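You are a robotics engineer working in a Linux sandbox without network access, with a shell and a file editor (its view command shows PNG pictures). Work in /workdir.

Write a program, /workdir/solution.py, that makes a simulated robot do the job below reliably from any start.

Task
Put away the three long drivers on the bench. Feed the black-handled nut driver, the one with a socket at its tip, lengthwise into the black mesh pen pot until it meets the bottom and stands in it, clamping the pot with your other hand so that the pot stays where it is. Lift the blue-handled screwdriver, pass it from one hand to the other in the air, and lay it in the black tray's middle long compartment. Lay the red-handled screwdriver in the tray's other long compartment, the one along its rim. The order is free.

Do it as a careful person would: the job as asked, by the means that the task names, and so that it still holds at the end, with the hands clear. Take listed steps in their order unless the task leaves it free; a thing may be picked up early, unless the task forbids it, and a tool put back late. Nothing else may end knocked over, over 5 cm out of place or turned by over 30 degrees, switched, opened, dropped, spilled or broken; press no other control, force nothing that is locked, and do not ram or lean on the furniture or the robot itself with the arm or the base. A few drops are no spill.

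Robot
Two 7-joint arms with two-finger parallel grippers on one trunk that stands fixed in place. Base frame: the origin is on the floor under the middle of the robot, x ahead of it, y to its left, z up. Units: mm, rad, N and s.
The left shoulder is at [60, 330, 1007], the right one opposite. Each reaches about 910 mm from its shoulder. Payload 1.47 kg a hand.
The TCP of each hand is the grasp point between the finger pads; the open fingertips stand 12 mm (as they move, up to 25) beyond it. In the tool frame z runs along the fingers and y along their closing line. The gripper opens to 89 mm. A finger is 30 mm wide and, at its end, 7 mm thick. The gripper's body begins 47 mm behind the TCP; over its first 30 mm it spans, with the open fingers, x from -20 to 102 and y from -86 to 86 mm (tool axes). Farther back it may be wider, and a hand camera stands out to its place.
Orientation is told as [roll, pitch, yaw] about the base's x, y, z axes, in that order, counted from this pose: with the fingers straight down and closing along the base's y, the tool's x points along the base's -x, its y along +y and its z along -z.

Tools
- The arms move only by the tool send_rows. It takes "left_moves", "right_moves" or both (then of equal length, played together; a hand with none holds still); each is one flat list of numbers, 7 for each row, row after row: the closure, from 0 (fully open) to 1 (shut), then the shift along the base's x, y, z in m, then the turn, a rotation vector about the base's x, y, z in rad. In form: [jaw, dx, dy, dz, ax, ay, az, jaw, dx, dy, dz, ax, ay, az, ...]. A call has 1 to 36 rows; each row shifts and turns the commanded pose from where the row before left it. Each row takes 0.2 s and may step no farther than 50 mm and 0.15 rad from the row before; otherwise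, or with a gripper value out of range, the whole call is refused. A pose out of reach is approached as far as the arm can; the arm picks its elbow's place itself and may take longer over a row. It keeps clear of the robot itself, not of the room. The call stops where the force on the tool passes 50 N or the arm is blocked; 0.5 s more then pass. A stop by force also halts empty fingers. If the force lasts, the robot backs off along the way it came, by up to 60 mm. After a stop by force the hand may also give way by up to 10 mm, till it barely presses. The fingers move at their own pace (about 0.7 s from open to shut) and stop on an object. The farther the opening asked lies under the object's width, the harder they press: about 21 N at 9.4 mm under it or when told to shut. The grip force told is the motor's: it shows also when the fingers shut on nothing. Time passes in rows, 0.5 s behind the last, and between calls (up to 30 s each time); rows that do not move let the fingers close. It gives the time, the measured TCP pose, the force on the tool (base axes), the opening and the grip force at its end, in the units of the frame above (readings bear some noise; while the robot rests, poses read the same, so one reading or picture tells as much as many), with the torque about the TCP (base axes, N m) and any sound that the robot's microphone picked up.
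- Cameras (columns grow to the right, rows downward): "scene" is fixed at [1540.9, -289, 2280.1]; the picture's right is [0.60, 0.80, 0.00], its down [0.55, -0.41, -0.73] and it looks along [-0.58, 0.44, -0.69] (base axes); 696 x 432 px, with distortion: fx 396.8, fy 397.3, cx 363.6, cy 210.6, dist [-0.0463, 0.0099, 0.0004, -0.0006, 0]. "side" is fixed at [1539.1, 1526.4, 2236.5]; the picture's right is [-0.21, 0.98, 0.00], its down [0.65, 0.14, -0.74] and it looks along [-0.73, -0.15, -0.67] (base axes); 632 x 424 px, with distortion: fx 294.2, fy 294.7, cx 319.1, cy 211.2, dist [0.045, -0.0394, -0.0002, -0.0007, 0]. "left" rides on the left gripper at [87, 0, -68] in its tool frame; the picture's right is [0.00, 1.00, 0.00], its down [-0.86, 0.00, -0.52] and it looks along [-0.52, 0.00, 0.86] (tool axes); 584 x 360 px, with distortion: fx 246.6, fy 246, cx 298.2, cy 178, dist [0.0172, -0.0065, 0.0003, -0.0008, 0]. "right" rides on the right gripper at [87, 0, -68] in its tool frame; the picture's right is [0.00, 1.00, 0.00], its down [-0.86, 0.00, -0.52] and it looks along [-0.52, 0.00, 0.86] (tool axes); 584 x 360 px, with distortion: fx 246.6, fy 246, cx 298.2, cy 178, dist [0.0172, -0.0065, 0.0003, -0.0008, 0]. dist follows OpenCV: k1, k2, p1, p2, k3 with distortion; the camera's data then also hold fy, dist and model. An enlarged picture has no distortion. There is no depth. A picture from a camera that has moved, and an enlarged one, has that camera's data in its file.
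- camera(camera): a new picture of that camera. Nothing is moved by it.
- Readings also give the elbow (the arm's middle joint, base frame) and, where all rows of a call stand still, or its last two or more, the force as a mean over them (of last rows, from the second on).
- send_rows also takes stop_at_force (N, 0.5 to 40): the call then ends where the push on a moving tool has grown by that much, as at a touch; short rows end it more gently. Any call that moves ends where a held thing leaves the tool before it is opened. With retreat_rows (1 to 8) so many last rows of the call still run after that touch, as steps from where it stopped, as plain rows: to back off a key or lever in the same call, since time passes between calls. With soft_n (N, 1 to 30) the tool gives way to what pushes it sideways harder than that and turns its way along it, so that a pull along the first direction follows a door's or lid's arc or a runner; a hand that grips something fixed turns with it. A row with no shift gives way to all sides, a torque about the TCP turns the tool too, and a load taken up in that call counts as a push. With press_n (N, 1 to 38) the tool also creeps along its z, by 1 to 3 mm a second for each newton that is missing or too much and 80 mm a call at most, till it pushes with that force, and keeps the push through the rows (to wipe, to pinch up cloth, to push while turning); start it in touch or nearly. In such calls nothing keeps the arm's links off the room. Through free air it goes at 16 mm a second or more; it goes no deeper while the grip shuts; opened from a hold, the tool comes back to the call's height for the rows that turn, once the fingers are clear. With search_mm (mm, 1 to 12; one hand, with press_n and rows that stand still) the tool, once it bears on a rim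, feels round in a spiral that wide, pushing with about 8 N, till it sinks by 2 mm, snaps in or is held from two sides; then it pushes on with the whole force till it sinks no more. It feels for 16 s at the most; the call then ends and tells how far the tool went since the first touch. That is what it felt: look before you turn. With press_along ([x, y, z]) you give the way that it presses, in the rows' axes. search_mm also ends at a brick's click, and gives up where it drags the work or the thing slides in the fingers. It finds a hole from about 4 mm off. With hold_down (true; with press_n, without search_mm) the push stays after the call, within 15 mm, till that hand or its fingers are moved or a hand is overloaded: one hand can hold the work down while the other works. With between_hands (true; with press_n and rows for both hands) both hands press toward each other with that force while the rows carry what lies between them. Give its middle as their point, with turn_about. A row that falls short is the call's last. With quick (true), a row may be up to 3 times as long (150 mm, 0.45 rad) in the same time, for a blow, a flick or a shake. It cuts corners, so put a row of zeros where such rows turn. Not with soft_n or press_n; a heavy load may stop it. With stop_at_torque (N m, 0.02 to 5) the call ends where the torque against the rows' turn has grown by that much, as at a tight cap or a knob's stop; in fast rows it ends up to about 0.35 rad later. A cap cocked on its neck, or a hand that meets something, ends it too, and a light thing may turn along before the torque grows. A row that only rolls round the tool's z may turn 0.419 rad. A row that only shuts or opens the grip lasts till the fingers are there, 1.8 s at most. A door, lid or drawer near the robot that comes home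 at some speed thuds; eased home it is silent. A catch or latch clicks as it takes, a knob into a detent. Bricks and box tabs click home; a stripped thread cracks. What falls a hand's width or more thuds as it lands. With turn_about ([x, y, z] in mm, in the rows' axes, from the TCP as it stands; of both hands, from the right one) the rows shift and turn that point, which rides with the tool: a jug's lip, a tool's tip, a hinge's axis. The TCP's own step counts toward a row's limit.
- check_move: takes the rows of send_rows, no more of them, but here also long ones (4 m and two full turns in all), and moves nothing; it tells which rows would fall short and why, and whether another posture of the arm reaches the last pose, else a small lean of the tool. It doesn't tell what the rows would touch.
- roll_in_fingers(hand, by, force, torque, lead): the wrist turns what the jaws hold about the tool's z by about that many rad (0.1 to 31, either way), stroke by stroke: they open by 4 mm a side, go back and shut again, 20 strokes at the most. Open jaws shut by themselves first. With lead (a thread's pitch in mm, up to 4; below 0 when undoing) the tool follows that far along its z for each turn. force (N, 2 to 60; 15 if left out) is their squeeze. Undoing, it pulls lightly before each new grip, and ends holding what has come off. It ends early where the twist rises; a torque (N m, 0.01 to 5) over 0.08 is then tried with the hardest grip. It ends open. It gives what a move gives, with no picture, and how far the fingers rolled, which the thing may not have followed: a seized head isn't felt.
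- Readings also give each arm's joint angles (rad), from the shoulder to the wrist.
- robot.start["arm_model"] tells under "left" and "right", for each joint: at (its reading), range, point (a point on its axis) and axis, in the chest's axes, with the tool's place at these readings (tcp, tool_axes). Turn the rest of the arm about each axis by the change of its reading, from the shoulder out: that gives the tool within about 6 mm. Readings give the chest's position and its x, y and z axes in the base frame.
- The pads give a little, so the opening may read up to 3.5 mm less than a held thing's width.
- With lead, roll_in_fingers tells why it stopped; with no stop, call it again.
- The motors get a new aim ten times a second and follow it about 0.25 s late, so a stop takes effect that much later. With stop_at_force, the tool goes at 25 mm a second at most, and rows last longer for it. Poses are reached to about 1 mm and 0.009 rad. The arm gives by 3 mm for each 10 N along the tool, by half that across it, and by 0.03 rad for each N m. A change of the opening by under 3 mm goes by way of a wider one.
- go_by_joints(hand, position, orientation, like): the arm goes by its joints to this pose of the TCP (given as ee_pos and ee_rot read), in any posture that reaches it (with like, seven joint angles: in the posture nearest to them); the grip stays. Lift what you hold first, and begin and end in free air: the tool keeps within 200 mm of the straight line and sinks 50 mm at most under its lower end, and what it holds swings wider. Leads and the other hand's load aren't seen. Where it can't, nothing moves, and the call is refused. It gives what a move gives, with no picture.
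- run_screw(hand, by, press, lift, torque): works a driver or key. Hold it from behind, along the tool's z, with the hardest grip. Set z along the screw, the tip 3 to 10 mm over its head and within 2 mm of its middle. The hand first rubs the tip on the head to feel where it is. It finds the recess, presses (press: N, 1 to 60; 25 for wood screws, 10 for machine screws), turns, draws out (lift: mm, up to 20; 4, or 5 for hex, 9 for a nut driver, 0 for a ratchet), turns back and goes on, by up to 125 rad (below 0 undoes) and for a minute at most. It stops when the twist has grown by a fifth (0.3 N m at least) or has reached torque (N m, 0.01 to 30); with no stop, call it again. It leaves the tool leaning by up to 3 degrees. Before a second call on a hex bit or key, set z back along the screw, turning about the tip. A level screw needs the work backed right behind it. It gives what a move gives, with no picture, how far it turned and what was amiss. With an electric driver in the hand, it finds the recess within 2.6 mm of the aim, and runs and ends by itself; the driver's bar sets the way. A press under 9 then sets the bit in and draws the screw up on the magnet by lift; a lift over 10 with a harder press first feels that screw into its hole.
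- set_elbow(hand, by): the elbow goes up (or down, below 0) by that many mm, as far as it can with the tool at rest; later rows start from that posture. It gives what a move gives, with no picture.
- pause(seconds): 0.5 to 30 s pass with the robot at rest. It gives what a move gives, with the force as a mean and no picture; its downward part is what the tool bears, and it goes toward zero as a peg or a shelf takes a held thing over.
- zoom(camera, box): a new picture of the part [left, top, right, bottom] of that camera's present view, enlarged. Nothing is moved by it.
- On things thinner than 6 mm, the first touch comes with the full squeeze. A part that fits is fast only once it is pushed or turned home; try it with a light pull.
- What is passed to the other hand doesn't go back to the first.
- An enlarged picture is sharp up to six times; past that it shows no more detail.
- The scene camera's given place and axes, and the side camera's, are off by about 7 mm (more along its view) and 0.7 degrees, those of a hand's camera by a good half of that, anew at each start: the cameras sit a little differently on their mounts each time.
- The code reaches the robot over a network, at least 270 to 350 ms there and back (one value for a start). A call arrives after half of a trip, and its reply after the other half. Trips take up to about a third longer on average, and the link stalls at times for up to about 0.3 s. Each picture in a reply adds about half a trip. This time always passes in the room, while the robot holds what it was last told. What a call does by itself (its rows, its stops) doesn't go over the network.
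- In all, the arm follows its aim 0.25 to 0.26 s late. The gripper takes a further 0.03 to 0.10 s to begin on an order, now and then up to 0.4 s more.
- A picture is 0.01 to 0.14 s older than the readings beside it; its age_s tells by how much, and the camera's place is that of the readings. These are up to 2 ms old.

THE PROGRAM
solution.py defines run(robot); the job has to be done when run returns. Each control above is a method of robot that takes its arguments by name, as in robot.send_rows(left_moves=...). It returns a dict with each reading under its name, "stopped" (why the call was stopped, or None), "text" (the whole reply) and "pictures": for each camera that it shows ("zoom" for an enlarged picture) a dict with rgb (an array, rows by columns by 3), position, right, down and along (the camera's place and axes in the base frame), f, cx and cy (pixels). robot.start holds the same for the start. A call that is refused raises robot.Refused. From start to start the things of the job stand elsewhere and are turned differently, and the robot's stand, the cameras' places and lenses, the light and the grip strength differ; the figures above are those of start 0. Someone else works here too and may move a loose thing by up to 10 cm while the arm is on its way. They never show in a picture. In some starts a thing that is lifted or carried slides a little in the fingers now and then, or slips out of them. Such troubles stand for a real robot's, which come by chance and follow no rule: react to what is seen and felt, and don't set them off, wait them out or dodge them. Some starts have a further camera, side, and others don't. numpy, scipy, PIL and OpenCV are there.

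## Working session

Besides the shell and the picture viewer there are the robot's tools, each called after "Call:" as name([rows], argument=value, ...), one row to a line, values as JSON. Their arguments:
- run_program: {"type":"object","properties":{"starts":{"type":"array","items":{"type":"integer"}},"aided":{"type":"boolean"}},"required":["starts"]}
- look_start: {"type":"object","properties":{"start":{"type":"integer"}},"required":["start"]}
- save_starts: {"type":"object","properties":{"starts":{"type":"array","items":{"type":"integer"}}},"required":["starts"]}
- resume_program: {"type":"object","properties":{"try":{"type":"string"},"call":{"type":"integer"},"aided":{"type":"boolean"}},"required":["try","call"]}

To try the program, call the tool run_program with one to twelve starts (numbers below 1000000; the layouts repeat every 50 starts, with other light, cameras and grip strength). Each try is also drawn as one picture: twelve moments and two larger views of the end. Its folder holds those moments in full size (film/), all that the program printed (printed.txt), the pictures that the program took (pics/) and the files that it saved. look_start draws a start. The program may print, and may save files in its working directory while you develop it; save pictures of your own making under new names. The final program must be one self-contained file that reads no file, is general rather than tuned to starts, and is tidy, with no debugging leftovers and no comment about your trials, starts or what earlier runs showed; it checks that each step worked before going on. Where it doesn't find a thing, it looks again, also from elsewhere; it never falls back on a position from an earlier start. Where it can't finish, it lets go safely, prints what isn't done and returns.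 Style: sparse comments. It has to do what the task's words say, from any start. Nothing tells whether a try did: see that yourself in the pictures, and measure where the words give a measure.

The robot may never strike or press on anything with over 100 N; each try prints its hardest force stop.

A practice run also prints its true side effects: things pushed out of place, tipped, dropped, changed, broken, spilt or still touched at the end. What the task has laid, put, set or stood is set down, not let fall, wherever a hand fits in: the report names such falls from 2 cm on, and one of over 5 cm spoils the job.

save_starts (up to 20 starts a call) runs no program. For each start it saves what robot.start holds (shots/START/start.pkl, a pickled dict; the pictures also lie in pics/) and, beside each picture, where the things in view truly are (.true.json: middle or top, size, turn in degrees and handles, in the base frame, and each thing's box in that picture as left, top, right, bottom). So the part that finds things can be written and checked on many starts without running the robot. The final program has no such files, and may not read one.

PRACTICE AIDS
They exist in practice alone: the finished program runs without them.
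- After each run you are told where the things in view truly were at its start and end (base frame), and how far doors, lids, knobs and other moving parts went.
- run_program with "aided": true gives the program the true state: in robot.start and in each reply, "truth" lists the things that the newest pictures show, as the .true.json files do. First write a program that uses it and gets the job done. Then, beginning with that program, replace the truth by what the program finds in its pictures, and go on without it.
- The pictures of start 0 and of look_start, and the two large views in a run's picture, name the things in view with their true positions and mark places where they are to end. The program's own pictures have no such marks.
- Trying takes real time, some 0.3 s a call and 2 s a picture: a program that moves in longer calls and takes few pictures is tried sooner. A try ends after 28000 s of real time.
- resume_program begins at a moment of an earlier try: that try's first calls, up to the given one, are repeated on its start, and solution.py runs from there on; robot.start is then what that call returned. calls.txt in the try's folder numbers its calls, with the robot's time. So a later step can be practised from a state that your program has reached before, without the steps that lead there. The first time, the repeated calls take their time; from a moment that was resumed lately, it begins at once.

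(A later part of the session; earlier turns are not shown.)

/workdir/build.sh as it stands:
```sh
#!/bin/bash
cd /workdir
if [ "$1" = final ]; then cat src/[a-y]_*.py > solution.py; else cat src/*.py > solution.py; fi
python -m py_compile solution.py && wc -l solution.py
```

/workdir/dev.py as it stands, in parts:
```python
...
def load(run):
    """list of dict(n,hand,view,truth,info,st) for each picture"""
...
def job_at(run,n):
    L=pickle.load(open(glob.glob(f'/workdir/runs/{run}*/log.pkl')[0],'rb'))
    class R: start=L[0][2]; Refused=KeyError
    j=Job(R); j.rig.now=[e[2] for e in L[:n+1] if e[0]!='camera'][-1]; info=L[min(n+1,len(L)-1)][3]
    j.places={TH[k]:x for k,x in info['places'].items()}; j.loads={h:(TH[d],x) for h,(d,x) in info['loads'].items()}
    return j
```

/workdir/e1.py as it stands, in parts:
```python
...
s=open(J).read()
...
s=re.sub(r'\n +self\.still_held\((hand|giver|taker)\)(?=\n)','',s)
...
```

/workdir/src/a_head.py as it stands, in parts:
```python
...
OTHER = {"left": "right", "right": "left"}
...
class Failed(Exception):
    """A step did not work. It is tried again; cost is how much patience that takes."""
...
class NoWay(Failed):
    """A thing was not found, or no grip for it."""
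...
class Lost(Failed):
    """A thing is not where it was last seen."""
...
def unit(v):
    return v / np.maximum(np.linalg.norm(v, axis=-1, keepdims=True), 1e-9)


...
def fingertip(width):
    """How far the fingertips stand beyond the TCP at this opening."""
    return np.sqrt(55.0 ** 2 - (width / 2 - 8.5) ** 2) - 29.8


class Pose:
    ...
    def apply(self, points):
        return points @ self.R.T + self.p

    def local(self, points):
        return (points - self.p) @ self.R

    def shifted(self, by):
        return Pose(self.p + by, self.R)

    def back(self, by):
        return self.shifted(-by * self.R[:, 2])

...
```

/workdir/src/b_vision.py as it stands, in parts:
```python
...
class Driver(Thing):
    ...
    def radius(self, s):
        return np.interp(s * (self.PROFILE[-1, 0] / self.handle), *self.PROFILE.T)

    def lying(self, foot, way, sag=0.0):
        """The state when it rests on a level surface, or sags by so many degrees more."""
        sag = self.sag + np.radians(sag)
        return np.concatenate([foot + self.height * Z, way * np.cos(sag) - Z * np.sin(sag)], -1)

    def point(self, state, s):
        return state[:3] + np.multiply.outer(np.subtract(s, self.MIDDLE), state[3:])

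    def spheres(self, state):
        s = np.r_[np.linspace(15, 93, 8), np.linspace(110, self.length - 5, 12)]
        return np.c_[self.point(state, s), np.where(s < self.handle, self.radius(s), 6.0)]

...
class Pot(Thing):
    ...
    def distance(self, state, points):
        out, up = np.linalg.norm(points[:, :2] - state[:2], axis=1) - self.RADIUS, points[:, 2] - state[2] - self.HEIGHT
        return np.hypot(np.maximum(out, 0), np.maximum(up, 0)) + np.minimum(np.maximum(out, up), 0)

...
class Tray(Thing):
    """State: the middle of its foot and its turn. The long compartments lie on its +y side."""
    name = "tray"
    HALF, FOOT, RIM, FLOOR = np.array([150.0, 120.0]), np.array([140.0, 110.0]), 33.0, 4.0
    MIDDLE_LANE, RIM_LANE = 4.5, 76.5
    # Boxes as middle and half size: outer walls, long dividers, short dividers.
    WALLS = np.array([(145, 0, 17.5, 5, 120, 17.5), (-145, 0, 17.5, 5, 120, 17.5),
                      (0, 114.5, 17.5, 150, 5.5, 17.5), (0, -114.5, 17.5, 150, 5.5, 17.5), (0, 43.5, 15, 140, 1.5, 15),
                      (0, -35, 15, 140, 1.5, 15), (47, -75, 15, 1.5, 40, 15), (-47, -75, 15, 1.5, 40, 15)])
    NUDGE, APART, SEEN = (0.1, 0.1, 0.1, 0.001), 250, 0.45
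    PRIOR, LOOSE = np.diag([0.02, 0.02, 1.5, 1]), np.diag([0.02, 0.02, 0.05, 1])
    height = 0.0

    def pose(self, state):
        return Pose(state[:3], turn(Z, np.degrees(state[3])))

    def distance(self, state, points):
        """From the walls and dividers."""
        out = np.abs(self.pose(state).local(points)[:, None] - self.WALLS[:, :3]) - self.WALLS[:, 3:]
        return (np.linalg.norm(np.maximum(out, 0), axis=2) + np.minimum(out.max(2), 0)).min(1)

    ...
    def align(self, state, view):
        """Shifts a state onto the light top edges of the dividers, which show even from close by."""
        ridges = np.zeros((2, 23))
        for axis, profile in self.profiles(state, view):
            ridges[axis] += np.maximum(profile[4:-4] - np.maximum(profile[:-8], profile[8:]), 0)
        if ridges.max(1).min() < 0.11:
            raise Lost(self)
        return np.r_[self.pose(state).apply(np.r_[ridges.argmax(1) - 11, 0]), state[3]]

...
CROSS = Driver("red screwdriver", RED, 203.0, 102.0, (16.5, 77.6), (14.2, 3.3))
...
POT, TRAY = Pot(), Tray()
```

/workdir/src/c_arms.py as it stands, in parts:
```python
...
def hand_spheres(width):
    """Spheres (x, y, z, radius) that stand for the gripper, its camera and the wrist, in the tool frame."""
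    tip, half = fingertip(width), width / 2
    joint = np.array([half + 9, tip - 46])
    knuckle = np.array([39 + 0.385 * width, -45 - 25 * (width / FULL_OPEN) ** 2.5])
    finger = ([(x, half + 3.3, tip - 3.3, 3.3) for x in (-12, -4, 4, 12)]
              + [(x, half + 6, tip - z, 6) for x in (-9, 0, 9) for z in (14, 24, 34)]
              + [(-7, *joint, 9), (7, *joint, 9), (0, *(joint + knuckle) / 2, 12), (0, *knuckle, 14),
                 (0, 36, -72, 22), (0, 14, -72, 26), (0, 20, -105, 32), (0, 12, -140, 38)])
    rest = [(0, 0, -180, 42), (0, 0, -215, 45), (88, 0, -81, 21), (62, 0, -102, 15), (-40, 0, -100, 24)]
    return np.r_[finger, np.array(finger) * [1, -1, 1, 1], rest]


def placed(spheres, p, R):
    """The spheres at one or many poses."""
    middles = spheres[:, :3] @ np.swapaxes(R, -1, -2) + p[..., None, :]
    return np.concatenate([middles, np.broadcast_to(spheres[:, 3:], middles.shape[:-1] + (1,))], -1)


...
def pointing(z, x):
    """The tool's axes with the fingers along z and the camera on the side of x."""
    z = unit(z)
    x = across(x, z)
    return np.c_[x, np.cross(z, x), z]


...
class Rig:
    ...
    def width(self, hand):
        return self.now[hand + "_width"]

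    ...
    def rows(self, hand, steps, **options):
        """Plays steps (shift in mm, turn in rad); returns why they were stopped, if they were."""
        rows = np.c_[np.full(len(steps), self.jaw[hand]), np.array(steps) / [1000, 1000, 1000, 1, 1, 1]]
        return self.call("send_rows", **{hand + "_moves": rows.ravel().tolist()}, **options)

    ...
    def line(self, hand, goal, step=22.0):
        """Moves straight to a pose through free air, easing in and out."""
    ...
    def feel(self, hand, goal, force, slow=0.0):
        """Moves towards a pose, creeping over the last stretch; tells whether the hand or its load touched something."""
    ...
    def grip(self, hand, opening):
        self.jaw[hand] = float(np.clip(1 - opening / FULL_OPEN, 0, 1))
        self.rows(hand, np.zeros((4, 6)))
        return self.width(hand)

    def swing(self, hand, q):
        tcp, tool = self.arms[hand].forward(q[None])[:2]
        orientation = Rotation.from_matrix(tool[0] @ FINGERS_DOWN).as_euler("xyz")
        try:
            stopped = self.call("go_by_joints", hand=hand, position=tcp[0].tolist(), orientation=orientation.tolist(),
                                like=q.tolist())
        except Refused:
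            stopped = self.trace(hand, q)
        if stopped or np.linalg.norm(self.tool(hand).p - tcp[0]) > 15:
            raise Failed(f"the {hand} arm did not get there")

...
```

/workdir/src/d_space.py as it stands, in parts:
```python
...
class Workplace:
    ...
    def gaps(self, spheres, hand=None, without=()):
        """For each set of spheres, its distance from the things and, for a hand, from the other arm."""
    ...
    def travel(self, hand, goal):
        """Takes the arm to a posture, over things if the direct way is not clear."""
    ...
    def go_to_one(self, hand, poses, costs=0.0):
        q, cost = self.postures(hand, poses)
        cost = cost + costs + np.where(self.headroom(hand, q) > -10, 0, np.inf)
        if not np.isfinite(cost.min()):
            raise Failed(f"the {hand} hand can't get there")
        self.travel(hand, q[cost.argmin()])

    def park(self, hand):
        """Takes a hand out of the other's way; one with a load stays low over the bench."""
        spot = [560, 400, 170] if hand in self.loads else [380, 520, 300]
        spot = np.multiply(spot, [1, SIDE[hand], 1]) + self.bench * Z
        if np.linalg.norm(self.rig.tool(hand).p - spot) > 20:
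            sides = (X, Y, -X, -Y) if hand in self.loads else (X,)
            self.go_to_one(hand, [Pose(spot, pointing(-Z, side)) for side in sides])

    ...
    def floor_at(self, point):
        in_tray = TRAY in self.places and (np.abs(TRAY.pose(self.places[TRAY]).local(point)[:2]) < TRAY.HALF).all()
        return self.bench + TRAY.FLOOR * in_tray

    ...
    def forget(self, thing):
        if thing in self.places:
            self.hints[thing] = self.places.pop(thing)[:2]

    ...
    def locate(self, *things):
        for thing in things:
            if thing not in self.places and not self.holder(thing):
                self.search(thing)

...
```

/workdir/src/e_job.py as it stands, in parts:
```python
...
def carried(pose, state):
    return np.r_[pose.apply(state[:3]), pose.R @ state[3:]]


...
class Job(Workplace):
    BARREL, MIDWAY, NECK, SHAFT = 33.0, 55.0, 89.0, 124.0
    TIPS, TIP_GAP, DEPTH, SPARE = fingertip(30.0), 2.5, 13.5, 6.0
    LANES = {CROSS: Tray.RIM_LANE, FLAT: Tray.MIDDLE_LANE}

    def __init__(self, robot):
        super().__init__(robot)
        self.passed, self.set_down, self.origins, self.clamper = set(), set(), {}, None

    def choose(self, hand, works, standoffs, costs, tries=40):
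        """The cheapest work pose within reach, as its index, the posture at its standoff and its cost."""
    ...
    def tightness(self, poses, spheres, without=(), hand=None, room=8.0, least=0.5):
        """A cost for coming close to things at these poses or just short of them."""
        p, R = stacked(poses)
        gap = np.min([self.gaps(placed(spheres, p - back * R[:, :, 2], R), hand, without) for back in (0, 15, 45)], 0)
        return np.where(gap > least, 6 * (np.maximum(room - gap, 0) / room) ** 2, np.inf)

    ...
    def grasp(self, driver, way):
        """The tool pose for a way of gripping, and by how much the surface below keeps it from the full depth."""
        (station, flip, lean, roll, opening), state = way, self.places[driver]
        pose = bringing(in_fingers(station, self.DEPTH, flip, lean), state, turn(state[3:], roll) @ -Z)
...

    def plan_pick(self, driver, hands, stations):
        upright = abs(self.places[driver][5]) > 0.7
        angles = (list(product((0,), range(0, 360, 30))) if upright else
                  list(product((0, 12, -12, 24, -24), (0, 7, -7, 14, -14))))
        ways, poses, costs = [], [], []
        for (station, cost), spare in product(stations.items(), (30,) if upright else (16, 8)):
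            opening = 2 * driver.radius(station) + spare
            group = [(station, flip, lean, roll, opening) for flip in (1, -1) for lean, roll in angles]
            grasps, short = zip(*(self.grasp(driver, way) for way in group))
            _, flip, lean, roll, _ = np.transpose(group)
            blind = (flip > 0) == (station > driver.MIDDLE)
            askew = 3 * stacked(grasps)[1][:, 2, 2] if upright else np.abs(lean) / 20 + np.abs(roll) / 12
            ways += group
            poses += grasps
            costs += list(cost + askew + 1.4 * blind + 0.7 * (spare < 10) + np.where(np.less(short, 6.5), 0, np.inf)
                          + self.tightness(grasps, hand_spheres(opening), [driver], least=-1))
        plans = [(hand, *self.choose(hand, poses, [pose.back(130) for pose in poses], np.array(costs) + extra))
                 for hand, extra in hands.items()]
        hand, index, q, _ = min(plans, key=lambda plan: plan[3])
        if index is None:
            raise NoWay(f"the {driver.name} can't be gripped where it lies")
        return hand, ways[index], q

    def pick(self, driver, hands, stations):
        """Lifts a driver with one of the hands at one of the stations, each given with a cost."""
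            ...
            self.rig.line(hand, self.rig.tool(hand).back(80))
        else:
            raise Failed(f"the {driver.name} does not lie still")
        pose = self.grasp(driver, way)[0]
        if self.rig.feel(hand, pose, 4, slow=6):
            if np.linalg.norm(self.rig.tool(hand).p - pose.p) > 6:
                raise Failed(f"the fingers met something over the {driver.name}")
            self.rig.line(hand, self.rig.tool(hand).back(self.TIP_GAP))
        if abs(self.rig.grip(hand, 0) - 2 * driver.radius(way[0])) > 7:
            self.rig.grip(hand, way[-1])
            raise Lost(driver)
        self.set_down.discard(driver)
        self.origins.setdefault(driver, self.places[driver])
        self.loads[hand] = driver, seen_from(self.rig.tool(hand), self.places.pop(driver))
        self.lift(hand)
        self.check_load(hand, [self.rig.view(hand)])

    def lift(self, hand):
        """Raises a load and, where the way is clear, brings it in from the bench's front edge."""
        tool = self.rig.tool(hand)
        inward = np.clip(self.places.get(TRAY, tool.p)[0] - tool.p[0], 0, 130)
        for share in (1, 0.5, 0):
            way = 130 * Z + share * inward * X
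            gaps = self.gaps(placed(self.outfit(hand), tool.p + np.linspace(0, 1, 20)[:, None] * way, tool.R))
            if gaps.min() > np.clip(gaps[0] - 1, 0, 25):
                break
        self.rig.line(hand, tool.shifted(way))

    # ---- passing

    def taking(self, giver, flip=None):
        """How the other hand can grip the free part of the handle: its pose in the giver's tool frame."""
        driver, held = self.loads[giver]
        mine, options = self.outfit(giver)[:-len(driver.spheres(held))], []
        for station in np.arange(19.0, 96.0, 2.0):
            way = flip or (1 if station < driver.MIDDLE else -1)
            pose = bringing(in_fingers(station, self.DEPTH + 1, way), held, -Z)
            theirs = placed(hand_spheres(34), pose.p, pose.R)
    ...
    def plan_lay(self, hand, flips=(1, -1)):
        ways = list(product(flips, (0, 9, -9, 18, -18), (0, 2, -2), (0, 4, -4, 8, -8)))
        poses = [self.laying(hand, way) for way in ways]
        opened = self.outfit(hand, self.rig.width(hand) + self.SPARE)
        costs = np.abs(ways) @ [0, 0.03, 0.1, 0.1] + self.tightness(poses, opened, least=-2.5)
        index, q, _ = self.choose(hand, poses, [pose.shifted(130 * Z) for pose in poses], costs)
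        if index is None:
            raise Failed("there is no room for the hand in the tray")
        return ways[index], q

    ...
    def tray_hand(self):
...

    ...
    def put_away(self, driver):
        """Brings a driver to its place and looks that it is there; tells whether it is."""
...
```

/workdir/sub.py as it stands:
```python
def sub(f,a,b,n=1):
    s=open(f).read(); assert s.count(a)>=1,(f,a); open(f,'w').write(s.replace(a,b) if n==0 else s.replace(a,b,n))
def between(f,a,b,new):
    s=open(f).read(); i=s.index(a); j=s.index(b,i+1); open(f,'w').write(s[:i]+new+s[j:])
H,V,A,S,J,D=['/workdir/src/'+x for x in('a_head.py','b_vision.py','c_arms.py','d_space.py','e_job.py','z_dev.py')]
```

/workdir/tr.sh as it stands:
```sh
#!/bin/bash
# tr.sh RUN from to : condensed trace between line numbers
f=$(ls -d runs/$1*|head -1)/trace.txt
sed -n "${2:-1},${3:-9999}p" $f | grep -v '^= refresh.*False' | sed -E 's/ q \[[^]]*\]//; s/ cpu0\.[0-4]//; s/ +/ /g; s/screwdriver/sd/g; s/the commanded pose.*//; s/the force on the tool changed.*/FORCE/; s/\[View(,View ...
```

```bash
cd /workdir && cat > e4.py <<'EOF'
from sub import *
sub(J,'list(product((0, 12, -12, 24, -24), (0, 7, -7, 14, -14))))','list(product((0, 12, -12, 24, -24), range(-21, 22, 7))))')
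sub(J,'''            ways += group
''','''            closing = np.concatenate([hand_spheres(opening - less) for less in np.linspace(0, spare, 3)])
            ways += group
''')
sub(J,'self.tightness(grasps, hand_spheres(opening), [driver], least=-1))','self.tightness(grasps, closing, [driver], least=-1.5))')
sub(J,'''        if abs(self.rig.grip(hand, 0) - 2 * driver.radius(way[0])) > 7:
            self.rig.grip(hand, way[-1])
            raise Lost(driver)
''','''        if abs(self.rig.grip(hand, 0) - 2 * driver.radius(way[0])) > 7 or self.caught_tray(hand):
            self.rig.grip(hand, way[-1])
            raise Lost(driver)
''')
sub(J,'''    def lift(self, hand):''','''    def caught_tray(self, hand):
        """Tells from the weight whether the fingers hold a wall of the tray too."""
        tool = self.rig.tool(hand)
        if TRAY not in self.places or TRAY.distance(self.places[TRAY], tool.p[None])[0] > 40:
            return False
        self.rig.line(hand, tool.shifted(9 * Z))
        heavy = self.rig.weight(hand) > 2.2
        if heavy:
            self.rig.line(hand, tool)
        return heavy

    def lift(self, hand):''')
sub(A,'''    def swing(self, hand, q):''','''    def weight(self, hand):
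        self.rows(hand, np.zeros((8, 6)))
        return -self.now[hand + "_contact_force"][2]

    def swing(self, hand, q):''')
sub(J,'costs = np.abs(ways) @ [0, 0.03, 0.1, 0.1]','costs = np.abs(ways) @ [0, 0.07, 0.1, 0.1]')
sub(V,'''        return np.r_[self.pose(state).apply(np.r_[ridges.argmax(1) - 11, 0]), state[3]]''','''        shift = ridges.argmax(1) - 11
        return np.r_[self.pose(state).apply(np.r_[shift - np.clip(shift, -2, 2), 0]), state[3]]''')
EOF
python e4.py; ./build.sh; cat > t_plan.py <<'EOF'
from dev import *
# can a driver be gripped anywhere in the tray's lanes?
j=job_at('015_start11',33); T=j.places[TRAY]; j.places={TRAY:T}
rng=np.random.default_rng(1)
for d in (CROSS,):
  for lane,(lo,hi) in (('rim',(45,109)),('mid',(-33.5,42))):
    for hy in (lo+16.3,lo+20,lo+25,(lo+hi)/2,hi-20,hi-16.3):
        out=[]
        for ty in (lo+4,hy,hi-4):
            way=unit(np.array([-151,ty-hy,0.]))
            j.places[d]=carried(TRAY.pose(T),d.lying(np.array([45,hy,4.]),way))
            t=time.time()
            try: h,w,q=j.plan_pick(d,{'right':0},{89.:0,33.:1,55.:2,124.:5}); out.append(str(np.round(w).astype(int).tolist()))
            except NoWay: out.append('NONE')
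        print(lane,round(hy),out,round(time.time()-t,1))
EOF
python t_plan.py; python - <<'EOF'
import pickle,glob,numpy as np
F=[]
for f in glob.glob('/workdir/runs/015*/log.pkl'):
    for name,k,r,info in pickle.load(open(f,'rb')):
        if name=='send_rows':
            for h in('left','right'):
                m=k.get(h+'_moves')
                if m and not np.any(np.array(m).reshape(-1,7)[:,1:]) and h not in info['loads'] and r[h+'_width']>55 and r[h+'_width']<62: F.append(r[h+'_contact_force'])
print(len(F),np.mean(F,0),np.std(F,0))
EOF
```

```text
1564 solution.py
rim 61 ['NONE', 'NONE', '[124, -1, 12, 0, 16]'] 0.3
rim 65 ['NONE', '[124, -1, 12, 0, 16]', '[89, -1, 0, 7, 32]'] 0.3
rim 70 ['[33, 1, 0, 14, 41]', '[124, -1, 12, 0, 16]', '[89, -1, 12, 0, 32]'] 0.3
rim 77 ['[55, -1, 12, 0, 40]', '[89, -1, 12, 0, 32]', '[55, -1, 12, 0, 40]'] 0.3
rim 89 ['[89, -1, 0, -7, 32]', '[124, -1, 12, 0, 16]', 'NONE'] 0.3
rim 93 ['[124, -1, 12, 0, 16]', 'NONE', 'NONE'] 0.3
mid -17 ['NONE', 'NONE', '[124, -1, 12, 0, 24]'] 0.3
mid -14 ['NONE', '[124, -1, 12, 0, 16]', '[89, -1, 0, 7, 32]'] 0.3
mid -8 ['[33, -1, 0, 14, 41]', '[124, -1, 12, 0, 16]', '[89, -1, 12, 0, 32]'] 0.3
mid 4 ['[33, 1, 0, -14, 41]', '[89, -1, 12, 0, 40]', '[33, 1, 0, 14, 41]'] 0.3
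mid 22 ['[89, -1, 0, -7, 32]', '[124, -1, 12, 0, 16]', 'NONE'] 0.3
mid 26 ['[124, -1, 12, 0, 24]', 'NONE', 'NONE'] 0.3
18 [-0.01111111  0.08333333 -0.02777778] [0.47713135 0.52413951 0.53934688]
```

```bash
cd /workdir && python - <<'EOF'
import pickle,glob,numpy as np
L=pickle.load(open('/workdir/runs/015_start11/log.pkl','rb'))
r=L[45][2]; print([k for k in r]); print(r['text'][:1500])
for n in (44,45,46,49,52,53): print({k:v for k,v in L[n][2].items() if 'force' in k})
EOF
```

```text
['stopped', 'text', 'time', 'left_ee_pos', 'left_ee_rot', 'left_contact_force', 'left_mean force', 'left_torque', 'left_width', 'left_grip_force', 'left_joint angles', 'left_elbow', 'right_ee_pos', 'right_ee_rot', 'right_contact_force', 'right_mean force', 'right_torque', 'right_width', 'right_grip_force', 'right_joint angles', 'right_elbow', "left joints allow a turn about the tool's z of", 'chest position', 'chest axes', 'truth', 'pictures']
time: 105.0
left_ee_pos: [380.2, 520.5, 1050.1]
left_ee_rot: [-0.001, 0.0, 3.14]
left_contact_force: [0.1, -0.6, -0.2]
left_mean force: [-0.01, 0.02, -0.01]
left_torque: [0.02, -0.03, 0.04]
left_width: 88.9
left_grip_force: 0.1
left_joint angles: [-0.372, -0.367, -0.138, 2.162, -0.052, 1.342, -0.49]
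left_elbow: [3.8, 317.0, 1299.4]
right_ee_pos: [560.4, -400.4, 921.5]
right_ee_rot: [0.0, 0.002, 3.14]
right_contact_force: [0.4, -0.5, -2.9]
right_mean force: [-0.17, -0.13, -3.79]
right_torque: [0.17, -0.12, 0.0]
right_width: 33.7
right_grip_force: 25.6
right_joint angles: [-0.052, 0.161, -0.093, 1.981, 0.017, 0.998, -0.152]
right_elbow: [157.2, -340.6, 1287.6]
left joints allow a turn about the tool's z of: [3.665, -4.712]
chest position: [0.2, -0.1, 1007.1]
chest axes: [[1.0, 0.0, -0.0001], [0.0, 1.0, 0.0001], [0.0001, -0.0001, 1.0]]
{'left_contact_force': [-0.3, 0.2, -0.1], 'left_grip_force': 0.0, 'right_contact_force': [-0.9, 0.2, -3.8], 'right_grip_force': 25.9}
{'left_contact_force': [0.1, -0.6, -0.2], 'left_mean force': [-0.01, 0.02, -0.01], 'left_grip_force': 0.1, 'right_contact_force': [0.4, -0.5, -2.9], 'right_mean force': [-0.17, -0.13, -3.79], 'right_grip_force': 25.6}
{'left_contact_force': [0.0, -0.3, 0.0], 'left_mean force': [-0.34, -0.87, 0.56], 'left_grip_force': 0.0, 'right_contact_force': [0.5, -0.5, -3.2], 'right_mean force': [-0.18, -0.58, -3.94], 'right_grip_force': 26.3}
{'left_contact_force': [0.1, 0.7, 0.2], 'left_mean force': [0.03, -0.04, 0.03], 'left_grip_force': 0.0, 'right_contact_force': [-0.3, -0.9, -3.5], 'right_mean force': [-0.23, -0.22, -3.74], 'right_grip_force': 25.9}
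{'left_contact_force': [-0.4, -0.2, 0.1], 'left_mean force': [0.08, -0.3, 0.17], 'left_grip_force': 0.2, 'right_contact_force': [-1.2, -0.3, -3.9], 'right_mean force': [0.04, 0.06, -3.63], 'right_grip_force': 25.3}
{'left_contact_force': [0.3, -0.2, -0.1], 'left_mean force': [-0.05, -0.15, -0.02], 'left_grip_force': 0.1, 'right_contact_force': [-0.4, -1.0, -2.8], 'right_mean force': [0.05, 0.05, -3.73], 'right_grip_force': 25.8}
```

```bash
cd /workdir && python - <<'EOF'
from sub import *
sub(A,'self.now[hand + "_contact_force"][2]','self.now[hand + "_mean force"][2]')
sub(A,'self.rows(hand, np.zeros((8, 6)))','self.rows(hand, np.zeros((5, 6)))')
EOF
cat > t_plan2.py <<'EOF'
from dev import *
j=job_at('015_start11',33); T=j.places[TRAY]; j.places={TRAY:T}
d=CROSS
for lane,(lo,hi) in (('rim',(45,109)),):
    for hy in (lo+15,lo+20,hi-20,hi-15):
        for ty in (lo+3,hy,hi-3):
            way=unit(np.array([-151,ty-hy,0.]))
            j.places[d]=carried(TRAY.pose(T),d.lying(np.array([45,hy,4.]),way))
            out=[]
            for st,spare in((122,8),(122,3),(89,8),(89,3)):
                op=2*d.radius(st)+spare; best=(-99,)
                for lean,roll in product((0,12,-12,24,-24),range(-35,36,7)):
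                    pose,short=j.grasp(d,(st,1,lean,roll,op))
                    if short>6.5: continue
                    sp=np.concatenate([hand_spheres(op-l) for l in (0,spare)])
                    g=min(j.gaps(placed(sp,pose.back(b).p,pose.R),None,[d]) for b in(0,8,15,25))
                    best=max(best,(round(float(g),1),lean,roll,round(short,1)))
                out.append(best)
            print(lane,round(hy),round(ty),[tuple(map(float,o)) for o in out])
EOF
python t_plan2.py; python - <<'EOF'
import pickle,glob,numpy as np
F={}
for f in glob.glob('/workdir/runs/015*/log.pkl'):
    for name,k,r,info in pickle.load(open(f,'rb')):
        if name=='send_rows' and 'left_mean force' in r:
            for h,(d,x) in info['loads'].items():
                if info['where'][-1] in('hand_over','clamp','search') and len(info['loads'])==1: F.setdefault(d,[]).append(r[h+'_mean force'][2])
for d in F: print(d,np.round(sorted(F[d]),1))
EOF
```

```text
rim 60 48 [(-6.3, 0.0, 7.0, 6.2), (-7.2, -12.0, 0.0, 5.8), (-3.9, 12.0, 0.0, 5.5), (-3.9, 12.0, 0.0, 5.5)]
rim 60 60 [(-3.9, 0.0, 7.0, 6.2), (-1.4, 0.0, 7.0, 5.9), (-5.0, 0.0, -7.0, 5.3), (-5.1, 0.0, -7.0, 5.0)]
rim 60 106 [(7.5, 0.0, -7.0, 6.2), (9.9, 0.0, -7.0, 5.9), (-2.8, 0.0, 7.0, 5.3), (-0.5, 0.0, 7.0, 5.0)]
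rim 65 48 [(-7.2, 0.0, 0.0, 4.5), (-5.2, 0.0, 7.0, 5.9), (-7.0, 0.0, -7.0, 5.3), (-7.0, 0.0, -7.0, 5.0)]
rim 65 65 [(1.1, 0.0, 7.0, 6.2), (3.6, 0.0, 7.0, 5.9), (-6.0, 0.0, -7.0, 5.3), (-4.6, 0.0, 7.0, 5.0)]
rim 65 106 [(4.8, 0.0, -7.0, 6.2), (7.1, 0.0, -7.0, 5.9), (1.2, 0.0, 7.0, 5.3), (3.5, 0.0, 7.0, 5.0)]
rim 89 48 [(4.8, 0.0, 7.0, 6.2), (7.1, 0.0, 7.0, 5.9), (1.2, 0.0, -7.0, 5.3), (3.5, 0.0, -7.0, 5.0)]
rim 89 89 [(1.1, 0.0, -7.0, 6.2), (3.6, 0.0, -7.0, 5.9), (-7.0, 0.0, -7.0, 5.3), (-4.6, 0.0, -7.0, 5.0)]
rim 89 106 [(-7.7, 0.0, -7.0, 6.2), (-5.2, 0.0, -7.0, 5.9), (-11.1, 0.0, 7.0, 5.3), (-9.1, -12.0, -7.0, 6.3)]
rim 94 48 [(7.5, 0.0, 7.0, 6.2), (9.9, 0.0, 7.0, 5.9), (-2.8, 0.0, -7.0, 5.3), (-0.5, 0.0, -7.0, 5.0)]
rim 94 94 [(-3.9, 0.0, -7.0, 6.2), (-1.4, 0.0, -7.0, 5.9), (-9.8, 12.0, 0.0, 5.5), (-9.6, 0.0, -7.0, 5.0)]
rim 94 106 [(-10.1, 0.0, -7.0, 6.2), (-7.7, 0.0, -7.0, 5.9), (-10.8, 0.0, 7.0, 5.3), (-10.9, 0.0, 7.0, 5.0)]
blue screwdriver [-2.8 -1.7 -1.3 -1.  -1.  -1.  -0.9 -0.9 -0.9 -0.9 -0.8 -0.8 -0.8 -0.8
 -0.8 -0.8 -0.8 -0.7 -0.6 -0.6 -0.3 -0.1 -0.1 -0.   0.1  0.2  0.2  0.2
  0.3]
nut driver [-1.3 -1.3 -1.2 -1.2 -1.2 -1.1 -1.1 -1.1 -1.1 -1.1 -1.  -1.  -1.  -1.
 -1.  -1.  -1.  -0.7]
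red screwdriver [-3.9 -3.9 -3.8 -3.8 -3.7 -3.7 -3.7 -3.6 -3.6 -3.6 -3.6 -3.6 -3.6 -3.5
 -3.5 -3.4  0.   0.1  0.1  0.1]
```

```bash
cd /workdir && cat > e5.py <<'EOF'
from sub import *
sub(J,'''        for (station, cost), spare in product(stations.items(), (30,) if upright else (16, 8)):
''','''        spares = {30: 0} if upright else {16: 0, 8: 0.7, 3: 3}
        for station, spare in product(stations, spares):
''')
sub(J,'''            costs += list(cost + askew + 1.4 * blind + 0.7 * (spare < 10) + np.where(np.less(short, 6.5), 0, np.inf)
''','''            costs += list(np.where(np.less(short, 6.5), stations[station] + spares[spare], np.inf) + askew + 1.4 * blind
''')
sub(J,'''    # ---- passing
''','''    def roll_free(self, driver):
        """Rolls a driver away from a wall of the tray, under the shut fingertips."""
        hand, top = self.tray_hand(), driver.point(self.places[driver], self.BARREL)
        side = unit(np.cross(Z, self.places[driver][3:]))
        side *= np.sign(np.diff(TRAY.distance(self.places[TRAY], top + np.outer([-6, 6], side))))
        top = top + (driver.radius(self.BARREL) + fingertip(0)) * Z + 2 * side
        self.park(OTHER[hand])
        self.go_to_one(hand, [Pose(top + 130 * Z, pointing(-Z, way)) for way in (side, -side)])
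        self.rig.grip(hand, 0)
        self.rig.line(hand, Pose(top + 25 * Z, self.rig.tool(hand).R))
        if self.rig.feel(hand, self.rig.tool(hand).shifted(-31 * Z), 2, slow=14):
            self.rig.rows(hand, np.tile(np.r_[1.5 * side, 0, 0, 0], (15, 1)), press_n=3)
        self.rig.line(hand, self.rig.tool(hand).shifted(130 * Z))
        self.forget(driver)

    # ---- passing
''')
EOF
python e5.py; cat > body.txt <<'EOF'
import numpy as np
job.origins[CROSS] = CROSS.lying(np.array([450., 0, 750]), Y)
real = TRAY.distance
for way in (1,):
    for k in range(2):
        TRAY.distance = lambda s, p: (p[:, 1] * way if len(p) == 2 else real(s, p))
        job.roll_free(CROSS)
        TRAY.distance = real
        job.locate(CROSS)
        print(TRAY.pose(job.places[TRAY]).local(CROSS.point(job.places[CROSS], [52, 203])).round())
    try: print(job.plan_pick(CROSS, {'right': 0}, {89.:0,33.:1,55.:2,124.:5})[1])
    except NoWay: print('none')
    job.roll_free(CROSS)
    job.locate(CROSS)
    print(TRAY.pose(job.places[TRAY]).local(CROSS.point(job.places[CROSS], [52, 203])).round())
    print(job.put_away(CROSS))
EOF
python resume.py 015_start7 26 body.txt
```

```text
ok
```

Call:
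resume_program(try="015_start7", call=26, aided=true)

```text
start 7: the program ran to its end; ended at 190 s after 58 calls; force stops 0; side effects: none; picture: runs/016_start7/film.png
truly, at the start (base frame, mm): pen pot middle [506.0, -73.0, 799.0], turned -155.0 degrees; nut driver middle [567.0, 297.0, 765.0], turned 103.0 degrees; instrument stand middle [74.0, 2170.0, 1025.0], turned 0.0 degrees; flat screwdriver middle [485.0, 110.0, 765.0], turned -89.0 degrees; tool tray top [500.0, -316.0, 754.0], turned 0.0 degrees; cross screwdriver middle [389.0, 71.0, 765.0], turned 82.0 degrees; tool tray top [500.0, -243.0, 754.0], turned 0.0 degrees; tool tray middle [500.0, -320.0, 767.0], turned 0.0 degrees; bolt middle [650.0, -240.0, 759.0], turned 96.0 degrees; bolt middle [665.0, -165.0, 759.0], turned 25.0 degrees; tall capacitor middle [658.0, -110.0, 765.0], turned -90.0 degrees; wide capacitor middle [680.0, -290.0, 763.0], turned -10.0 degrees; 10 ohm cement resistor middle [670.0, -40.0, 755.0], turned 65.0 degrees; worn eraser middle [699.0, -350.0, 755.0], turned 40.0 degrees; slim capacitor middle [735.0, -140.0, 762.0], turned -50.0 degrees
truly, at the end (base frame, mm): pen pot middle [506.0, -73.0, 799.0], turned -155.0 degrees; nut driver middle [567.0, 297.0, 765.0], turned 103.0 degrees; instrument stand middle [74.0, 2170.0, 1025.0], turned 0.0 degrees; flat screwdriver middle [485.0, 110.0, 765.0], turned -89.0 degrees; tool tray top [496.0, -314.0, 754.0], turned 2.0 degrees; cross screwdriver middle [493.0, -238.0, 769.0], turned -177.0 degrees; tool tray top [494.0, -241.0, 754.0], turned 2.0 degrees; tool tray middle [496.0, -317.0, 767.0], turned 2.0 degrees; bolt middle [650.0, -240.0, 759.0], turned 96.0 degrees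; aa battery middle [661.0, 384.0, 757.0], turned 40.0 degrees; wide capacitor middle [680.0, -290.0, 763.0], turned -10.0 degrees; worn eraser middle [699.0, -350.0, 755.0], turned 40.0 degrees; spare rectifier board middle [700.0, -428.0, 770.0], turned 12.0 degrees; bolt middle [665.0, -165.0, 759.0], turned 25.0 degrees
[[  47.   84.   18.]
 [-103.   75.    9.]]
[[  44.   94.   18.]
 [-102.   56.    9.]]
(124.0, -1, 12, 0, np.float64(16.0))
[[ 51.  76.  18.]
 [-99.  63.   9.]]
Setback: the fingers met something over the red screwdriver.
True
```

```bash
cd /workdir && ./tr.sh 016_start7 1 200 170 | tail -72
```

```text
 44 camera right
= identify(red sd,) -> True [ 544.16 -229.11 767.39 -0.97 -0.26 -0.06]
= plan_pick(red sd,{'right': 0},{89.0: 0, 33.0: 1, 55.0: 2, 124.0: 5}) -> [right,[124.00,-1,12,0,16.00],[ 0.16 0.1 0.05 2.07 -0.01 1.13 -0.05]] cpu0.5
 45 go_b right t112 [ 562.7 -226.7 939.9] w 88.8 88.6 F [0.2, -0.7, -0.1] g 0.0 
 46 send right t115 [ 562.5 -226.7 940.1] w 88.8 0.0 F [0.8, -0.2, -0.2] g 22.4 
 47 send right t118 [ 563.2 -225.7 833.4] w 88.8 0.0 F [-0.2, 0.1, 0.0] g 22.6 
 48 send right t121 [ 563.3 -225.6 809.1] w 88.8 0.0 F [-0.4, 0.8, 0.5] g 22.1 stopped in row 11 (right hand): FORCE
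 49 send right t124 [ 569.6 -246. 808.1] w 88.8 0.0 F [0.4, 1.0, 3.2] g 22.1 
 50 send right t128 [ 569.1 -246.7 936.9] w 88.8 0.0 F [-0.3, -0.2, -0.6] g 22.5 
> search(red sd)
 51 send right t130 [ 569.1 -246.7 936.7] w 88.8 88.8 F [0.9, 0.1, 0.0] g 0.1 
 52 go_b right t132 [ 481. -229.6 1089.6] w 88.8 88.8 F [-0.4, 0.0, 0.6] g 0.1 
 53 camera right
= follow(tray,,0.66) -> 8.27 [ 497.4 -316.13 749.33 0.03]
= refresh(View) -> True 
= identify(red sd,) -> True [ 545.84 -238.54 767.4 -0.99 -0.12 -0.06]
= in_place(red sd) -> False 
> stow(red sd)
> pick(red sd,{'right': 0},{89.0: 0, 33.0: 1, 55.0: 2, 124.0: 5})
= plan_pick(red sd,{'right': 0},{89.0: 0, 33.0: 1, 55.0: 2, 124.0: 5}) -> [right,[89.00,-1,12,7,27.35],[ 0.22 0.22 0.05 1.9 -0.11 1.19 0.22]] cpu0.6
 54 go_b right t136 [ 530.3 -223. 912.3] w 88.8 88.8 F [0.1, -0.8, -0.7] g 0.1 
 55 send right t138 [ 529.3 -222.8 912.3] w 88.8 27.2 F [-1.0, -0.1, -0.6] g 0.1 
 56 camera right
= follow(red sd,) -> 1.23 [ 544.75 -239.07 767.57 -0.99 -0.12 -0.06]
 57 send right t140 [ 518.1 -234.7 833.9] w 88.8 27.2 F [0.6, 0.6, -0.7] g 0.1 
 58 camera right
= follow(red sd,) -> 0.64 [ 544.79 -238.95 768.18 -0.99 -0.12 -0.05]
 59 send right t144 [ 512.5 -239.7 791.4] w 88.8 28.4 F [-0.3, 0.1, 0.0] g 1.7 stopped in row 11 (right hand): FORCE
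! pick(red sd,{'right': 0},{89.0: 0, 33.0: 1, 55.0: 2, 124.0: 5}) Failed('the fingers met something over the red sd')
! stow(red sd) Failed('the fingers met something over the red sd')
> withdraw()
 60 send right t147 [ 524.3 -226.9 900.6] w 88.8 27.6 F [-0.8, 0.6, -0.1] g 0.0 
= in_place(red sd) -> False 
> stow(red sd)
> pick(red sd,{'right': 0},{89.0: 0, 33.0: 1, 55.0: 2, 124.0: 5})
= plan_pick(red sd,{'right': 0},{89.0: 0, 33.0: 1, 55.0: 2, 124.0: 5}) -> [right,[89.00,-1,0,14,27.35],[ 0.29 0.02 0.09 2.2 -0.31 0.96 0.45]] cpu0.6
 61 go_b right t149 [ 495.3 -208.7 911.6] w 88.8 27.6 F [-0.1, -0.6, 0.1] g 0.0 
 62 send right t150 [ 495.6 -208.7 911.4] w 88.8 27.6 F [0.0, 0.0, -0.3] g 0.0 
 63 camera right
= follow(red sd,) -> 2.30 [ 546.91 -238.54 767.64 -0.99 -0.13 -0.06]
 64 send right t153 [ 504.6 -227.5 834.2] w 88.8 27.6 F [-0.5, -0.3, 0.9] g 0.0 
 65 camera right
= follow(red sd,) -> 0.61 [ 546.82 -238.49 768.22 -0.99 -0.13 -0.06]
 66 send right t158 [ 508.3 -238.8 787.2] w 88.8 27.9 F [0.5, -0.4, -0.6] g 0.7 stopped in row 14 (right hand): FORCE
 67 send right t159 [ 508.5 -237.5 790.3] w 88.8 27.9 F [-0.8, 0.2, -0.6] g 0.8 
 68 send right t161 [ 508.5 -237.6 789.9] w 88.8 27.9 F [0.1, -1.4, -0.1] g 26.5 
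 69 send right t162 [ 508.5 -237.6 799. ] w 88.8 27.9 F [-0.8, 0.2, -1.9] g 26.1 
 70 send right t164 [ 508.5 -237.6 798.9] w 88.8 27.9 F [-0.6, 0.0, -0.5] g 26.2 
 71 send right t167 [ 507.7 -237.6 929.8] w 88.8 27.9 F [0.6, 0.4, -1.5] g 25.9 
 72 camera right
= check_load(right,) -> 14.96 [37.3 0. 20.21 -1. -0. 0.03]
> lay(right)
= plan_lay(right) -> [[-1,0,0,0],[ 0.16 -0.01 0.05 2.21 -0.01 0.91 0.17]] 
 73 go_b right t169 [ 505.8 -240. 916.7] w 88.8 27.9 F [-0.2, -0.1, -0.4] g 26.0 
 74 camera right
= check_load(right,) -> 1.28 [37.31 0. 19.66 -1. -0. 0.02]
= plan_lay(right,[-1]) -> [[-1,0,0,0],[ 0.16 -0.01 0.05 2.21 -0.01 0.9 0.17]] 
 75 send right t172 [ 506.7 -239.2 836.7] w 88.8 27.9 F [0.1, 0.1, -1.1] g 26.5 
 76 camera right
= check_load(right,) -> 0.41 [37.53 0. 19.49 -1. -0. 0.03]
 77 send right t174 [ 506.5 -239. 831.1] w 88.8 27.9 F [-0.4, 0.1, -0.8] g 25.6 
 78 send right t178 [ 506.8 -238.9 789.8] w 88.8 27.9 F [-0.3, 0.4, -0.6] g 26.4 stopped in row 12 (right hand): FORCE
 79 send right t180 [ 506.9 -238.9 789.9] w 88.8 34.5 F [0.5, 0.4, -0.8] g 0.1 
 80 send right t183 [ 501.5 -238.5 919.7] w 88.8 34.5 F [0.3, 0.3, 0.2] g 0.0 
 81 send right t185 [ 501.5 -238.5 919.4] w 88.8 88.5 F [0.3, 0.2, 0.6] g 0.0 
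> inspect(tray,red sd)
 82 send right t186 [ 501.5 -238.5 919.4] w 88.8 88.5 F [0.0, 0.1, 1.3] g 0.0 
 83 go_b right t189 [ 435.2 -315.4 1115.1] w 88.8 88.5 F [-0.3, 0.0, 0.1] g 0.1 
 84 camera right
= follow(tray,) -> 1.55 [ 497.49 -317.65 749.61 0.03]
= follow(red sd,,0.30) -> 5.24 [ 544.91 -234.27 767.38 -1. -0.04 -0.06]
= in_place(red sd) -> True 
```

```bash
cd /workdir && cat > body.txt <<'EOF'
import numpy as np
def truth_tray():
    r = robot.camera(camera='scene')
    for cam in ('scene','right'):
        for t in robot.camera(camera=cam).get('truth', []):
            if t['name'] == 'tool tray' and 'top' in t: 
                return np.array([t['top'][0], t['top'][1] - (4 if t['size'][1] > 60 else 77), t['yaw']])
job.park('left')
T = job.places[TRAY].copy(); T[:2] = 500, -320; T[3] = 0
ty = -320.
for lane in (77., 4.):
    job.go_to_one('right', [Pose([500, ty + lane, 900], pointing(-Z, X))])
    job.rig.grip('right', 30)
    job.rig.line('right', Pose([500, ty + lane, 781.5], pointing(-Z, X)))
    print('lane', lane, 'w', job.rig.width('right'), truth_tray())
    for d in (16, -16):
        job.rig.line('right', Pose([500, ty + lane + d, 781.5], pointing(-Z, X)), step=4)
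        t = truth_tray(); y = job.rig.tool('right').p[1]
        print(' hand at', y, 'tray', t, 'local', y - t[1])
    ty = t[1]
    job.rig.line('right', Pose([500, ty + lane, 781.5], pointing(-Z, X)), step=4)
    job.rig.line('right', Pose([500, ty + lane, 900], pointing(-Z, X)))
EOF
python resume.py 015_start7 4 body.txt
```

```text
ok
```

Call:
resume_program(try="015_start7", call=4, aided=true)

```text
start 7: the program ran to its end; ended at 54 s after 27 calls; force stops 0; side effects: none; picture: runs/017_start7/film.png
truly, at the start (base frame, mm): pen pot middle [506.0, -73.0, 799.0], turned -155.0 degrees; nut driver middle [567.0, 297.0, 765.0], turned 103.0 degrees; instrument stand middle [74.0, 2170.0, 1025.0], turned 0.0 degrees; flat screwdriver middle [485.0, 110.0, 765.0], turned -89.0 degrees; tool tray top [500.0, -316.0, 754.0], turned 0.0 degrees; cross screwdriver middle [389.0, 71.0, 765.0], turned 82.0 degrees; tool tray top [500.0, -243.0, 754.0], turned 0.0 degrees; tool tray middle [500.0, -320.0, 767.0], turned 0.0 degrees; bolt middle [650.0, -240.0, 759.0], turned 96.0 degrees; bolt middle [665.0, -165.0, 759.0], turned 25.0 degrees; tall capacitor middle [658.0, -110.0, 765.0], turned -90.0 degrees; wide capacitor middle [680.0, -290.0, 763.0], turned -10.0 degrees; 10 ohm cement resistor middle [670.0, -40.0, 755.0], turned 65.0 degrees; worn eraser middle [699.0, -350.0, 755.0], turned 40.0 degrees; slim capacitor middle [735.0, -140.0, 762.0], turned -50.0 degrees
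truly, at the end (base frame, mm): pen pot middle [506.0, -73.0, 799.0], turned -155.0 degrees; nut driver middle [567.0, 297.0, 765.0], turned 103.0 degrees; instrument stand middle [74.0, 2170.0, 1025.0], turned 0.0 degrees; flat screwdriver middle [485.0, 110.0, 765.0], turned -89.0 degrees; tool tray top [501.0, -336.0, 754.0], turned 1.0 degrees; cross screwdriver middle [389.0, 71.0, 765.0], turned 82.0 degrees; tool tray top [500.0, -263.0, 754.0], turned 1.0 degrees; tool tray middle [501.0, -340.0, 767.0], turned 1.0 degrees; bolt middle [651.0, -240.0, 759.0], turned 96.0 degrees; wide capacitor middle [680.0, -290.0, 763.0], turned -10.0 degrees; worn eraser middle [699.0, -350.0, 755.0], turned 40.0 degrees; spare rectifier board middle [700.0, -428.0, 770.0], turned 12.0 degrees; bolt middle [665.0, -165.0, 759.0], turned 25.0 degrees; tall capacitor middle [658.0, -110.0, 765.0], turned -90.0 degrees; sponge middle [710.0, -530.0, 766.0]; slim capacitor middle [735.0, -140.0, 762.0], turned -50.0 degrees
truly, parts that move: top bench drawer slides from 0 (shut) to 360 (open) mm: 0 at the start, 0 to 0 on the way, 0 at the end
lane 77.0 w 29.6 [ 500. -320.    0.]
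 hand at -227.6 tray [ 500. -310.    0.] local 82.4
 hand at -258.3 tray [ 501. -332.    1.] local 73.69999999999999
lane 4.0 w 29.6 [ 501. -332.    1.]
 hand at -311.9 tray [ 501. -324.    0.] local 12.100000000000023
 hand at -344.3 tray [ 501. -340.    1.] local -4.300000000000011
```

```bash
cd /workdir && cat > e6.py <<'EOF'
from sub import *
sub(A,'''    finger = ([(x, half + 3.3, tip - 3.3, 3.3) for x in (-12, -4, 4, 12)]
              + [(x, half + 6, tip - z, 6) for x in (-9, 0, 9) for z in (14, 24, 34)]
''','''    finger = ([(x, half + 3.4, tip - 3.4, 3.4) for x in (-12, -4, 4, 12)]
              + [(x, half + r, tip - z, r) for x, r in ((-11, 4), (0, 7.3), (11, 4)) for z in (17, 25, 33)]
''')
sub(V,'MIDDLE_LANE, RIM_LANE = 4.5, 76.5','MIDDLE_LANE, RIM_LANE = 4.0, 78.0')
sub(V,'(0, 114.5, 17.5, 150, 5.5, 17.5), (0, -114.5, 17.5, 150, 5.5, 17.5), (0, 43.5, 15, 140, 1.5, 15),','(0, 116, 17.5, 150, 4, 17.5), (0, -116, 17.5, 150, 4, 17.5), (0, 43, 15, 140, 1.5, 15),')
sub(V,'''    HALF, FOOT, RIM, FLOOR = np.array([150.0, 120.0]), np.array([140.0, 110.0]), 33.0, 4.0''','''    HALF, RIM, FLOOR = np.array([150.0, 120.0]), 33.0, 4.0''')
sub(V,'''    def lying(self, foot''','''    def girth(self, s):
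        """The greatest width under fingers that grip at s."""
        return 2 * self.radius(s + np.linspace(-15, 15, 7)).max()

    def lying(self, foot''')
sub(J,'2.5, 13.5, 6.0','2.5, 13.5, 5.0')
sub(J,'''        spares = {30: 0} if upright else {16: 0, 8: 0.7, 3: 3}
        for station, spare in product(stations, spares):
            opening = 2 * driver.radius(station) + spare
''','''        spares = {30: 0} if upright else {15: 0, 7: 0.7, 4: 3.5}
        for station, spare in product(stations, spares):
            opening = driver.girth(station) + spare
''')
sub(J,'abs(self.rig.grip(hand, 0) - 2 * driver.radius(way[0])) > 7','abs(self.rig.grip(hand, 0) - driver.girth(way[0])) > 6.5')
sub(J,'''            except NoWay:
                self.pick(driver, {far: 0}, {**to_pass, self.NECK: 2})
''','''            except NoWay:
                if self.floor_at(self.places[driver][:3]) > self.bench:
                    self.roll_free(driver)
                    raise Failed(f"the {driver.name} lay against a wall of the tray") from None
                self.pick(driver, {far: 0}, {**to_pass, self.NECK: 2})
''')
EOF
python e6.py; grep -n "FOOT" src/*; sed -i 's/(45,109)/(44.5,110)/' t_plan.py; python t_plan.py; ./build.sh
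```

```text
rim 61 ['NONE', 'NONE', '[124, -1, 12, 0, 23]'] 0.4
rim 64 ['NONE', '[124, -1, 0, 7, 15]', '[89, -1, 0, 7, 33]'] 0.5
rim 70 ['[33, 1, 0, 14, 40]', '[124, -1, 12, 0, 15]', '[89, -1, 12, 0, 33]'] 0.5
rim 77 ['[55, -1, 0, 7, 39]', '[89, -1, 12, 0, 33]', '[33, 1, 0, 14, 40]'] 0.5
rim 90 ['[89, -1, 0, -7, 33]', '[124, -1, 12, 0, 15]', 'NONE'] 0.4
rim 94 ['[124, -1, 12, 0, 15]', '[124, -1, 0, -7, 12]', 'NONE'] 0.4
mid -17 ['NONE', 'NONE', '[124, -1, 12, 0, 23]'] 0.5
mid -14 ['NONE', '[124, -1, 12, 0, 12]', '[89, -1, 0, 7, 33]'] 0.5
mid -8 ['[33, -1, 0, 14, 40]', '[124, -1, 12, 0, 15]', '[89, -1, 12, 0, 33]'] 0.5
mid 4 ['[33, 1, 0, -14, 40]', '[89, -1, 12, 0, 33]', '[33, 1, 0, 14, 40]'] 0.5
mid 22 ['[89, -1, 0, -7, 33]', '[124, -1, 12, 0, 12]', 'NONE'] 0.4
mid 26 ['[124, -1, 12, 0, 23]', 'NONE', 'NONE'] 0.4
1587 solution.py
```

```bash
cd /workdir && cat > e7.py <<'EOF'
from sub import *
between(J,'    def roll_free(self','    # ---- passing','''    def roll_free(self, driver):
        """Rolls a driver away from what it lies against, under the shut fingertips."""
        state = self.places[driver]
        hand, side = "left" if state[1] > 0 else "right", unit(np.cross(Z, state[3:]))
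        body = driver.spheres(state)[:8]
        side = max((side, -side), key=lambda way: self.gaps(body + np.r_[6 * way, 0], without=[driver]))
        poses = [Pose(driver.point(state, s) + (driver.radius(s) + fingertip(0)) * Z + 2 * side, pointing(-Z, way))
                 for s in (20, 40, 60) for way in (side, -side)]
        costs = self.tightness(poses, hand_spheres(0), [driver], least=-1.5)
        index, q, _ = self.choose(hand, poses, [pose.back(130) for pose in poses], costs)
        if index is None:
            raise NoWay(f"the {driver.name} is hemmed in")
        self.park(OTHER[hand])
        self.travel(hand, q)
        self.rig.grip(hand, 0)
        self.rig.line(hand, poses[index].back(25))
        if self.rig.feel(hand, poses[index].back(-6), 2, slow=14):
            self.rig.rows(hand, np.tile(np.r_[1.5 * side, 0, 0, 0], (15, 1)), press_n=3)
        self.rig.line(hand, self.rig.tool(hand).back(130))

''')
sub(J,'''                if self.floor_at(self.places[driver][:3]) > self.bench:
                    self.roll_free(driver)
                    raise Failed(f"the {driver.name} lay against a wall of the tray") from None
''','')
sub(J,'''        plans = [(hand, *self.choose(''','''        if not upright and np.isinf(costs).all():
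            self.roll_free(driver)
            raise Lost(driver)
        plans = [(hand, *self.choose(''')
EOF
python e7.py; ./build.sh
```

```text
1592 solution.py
```

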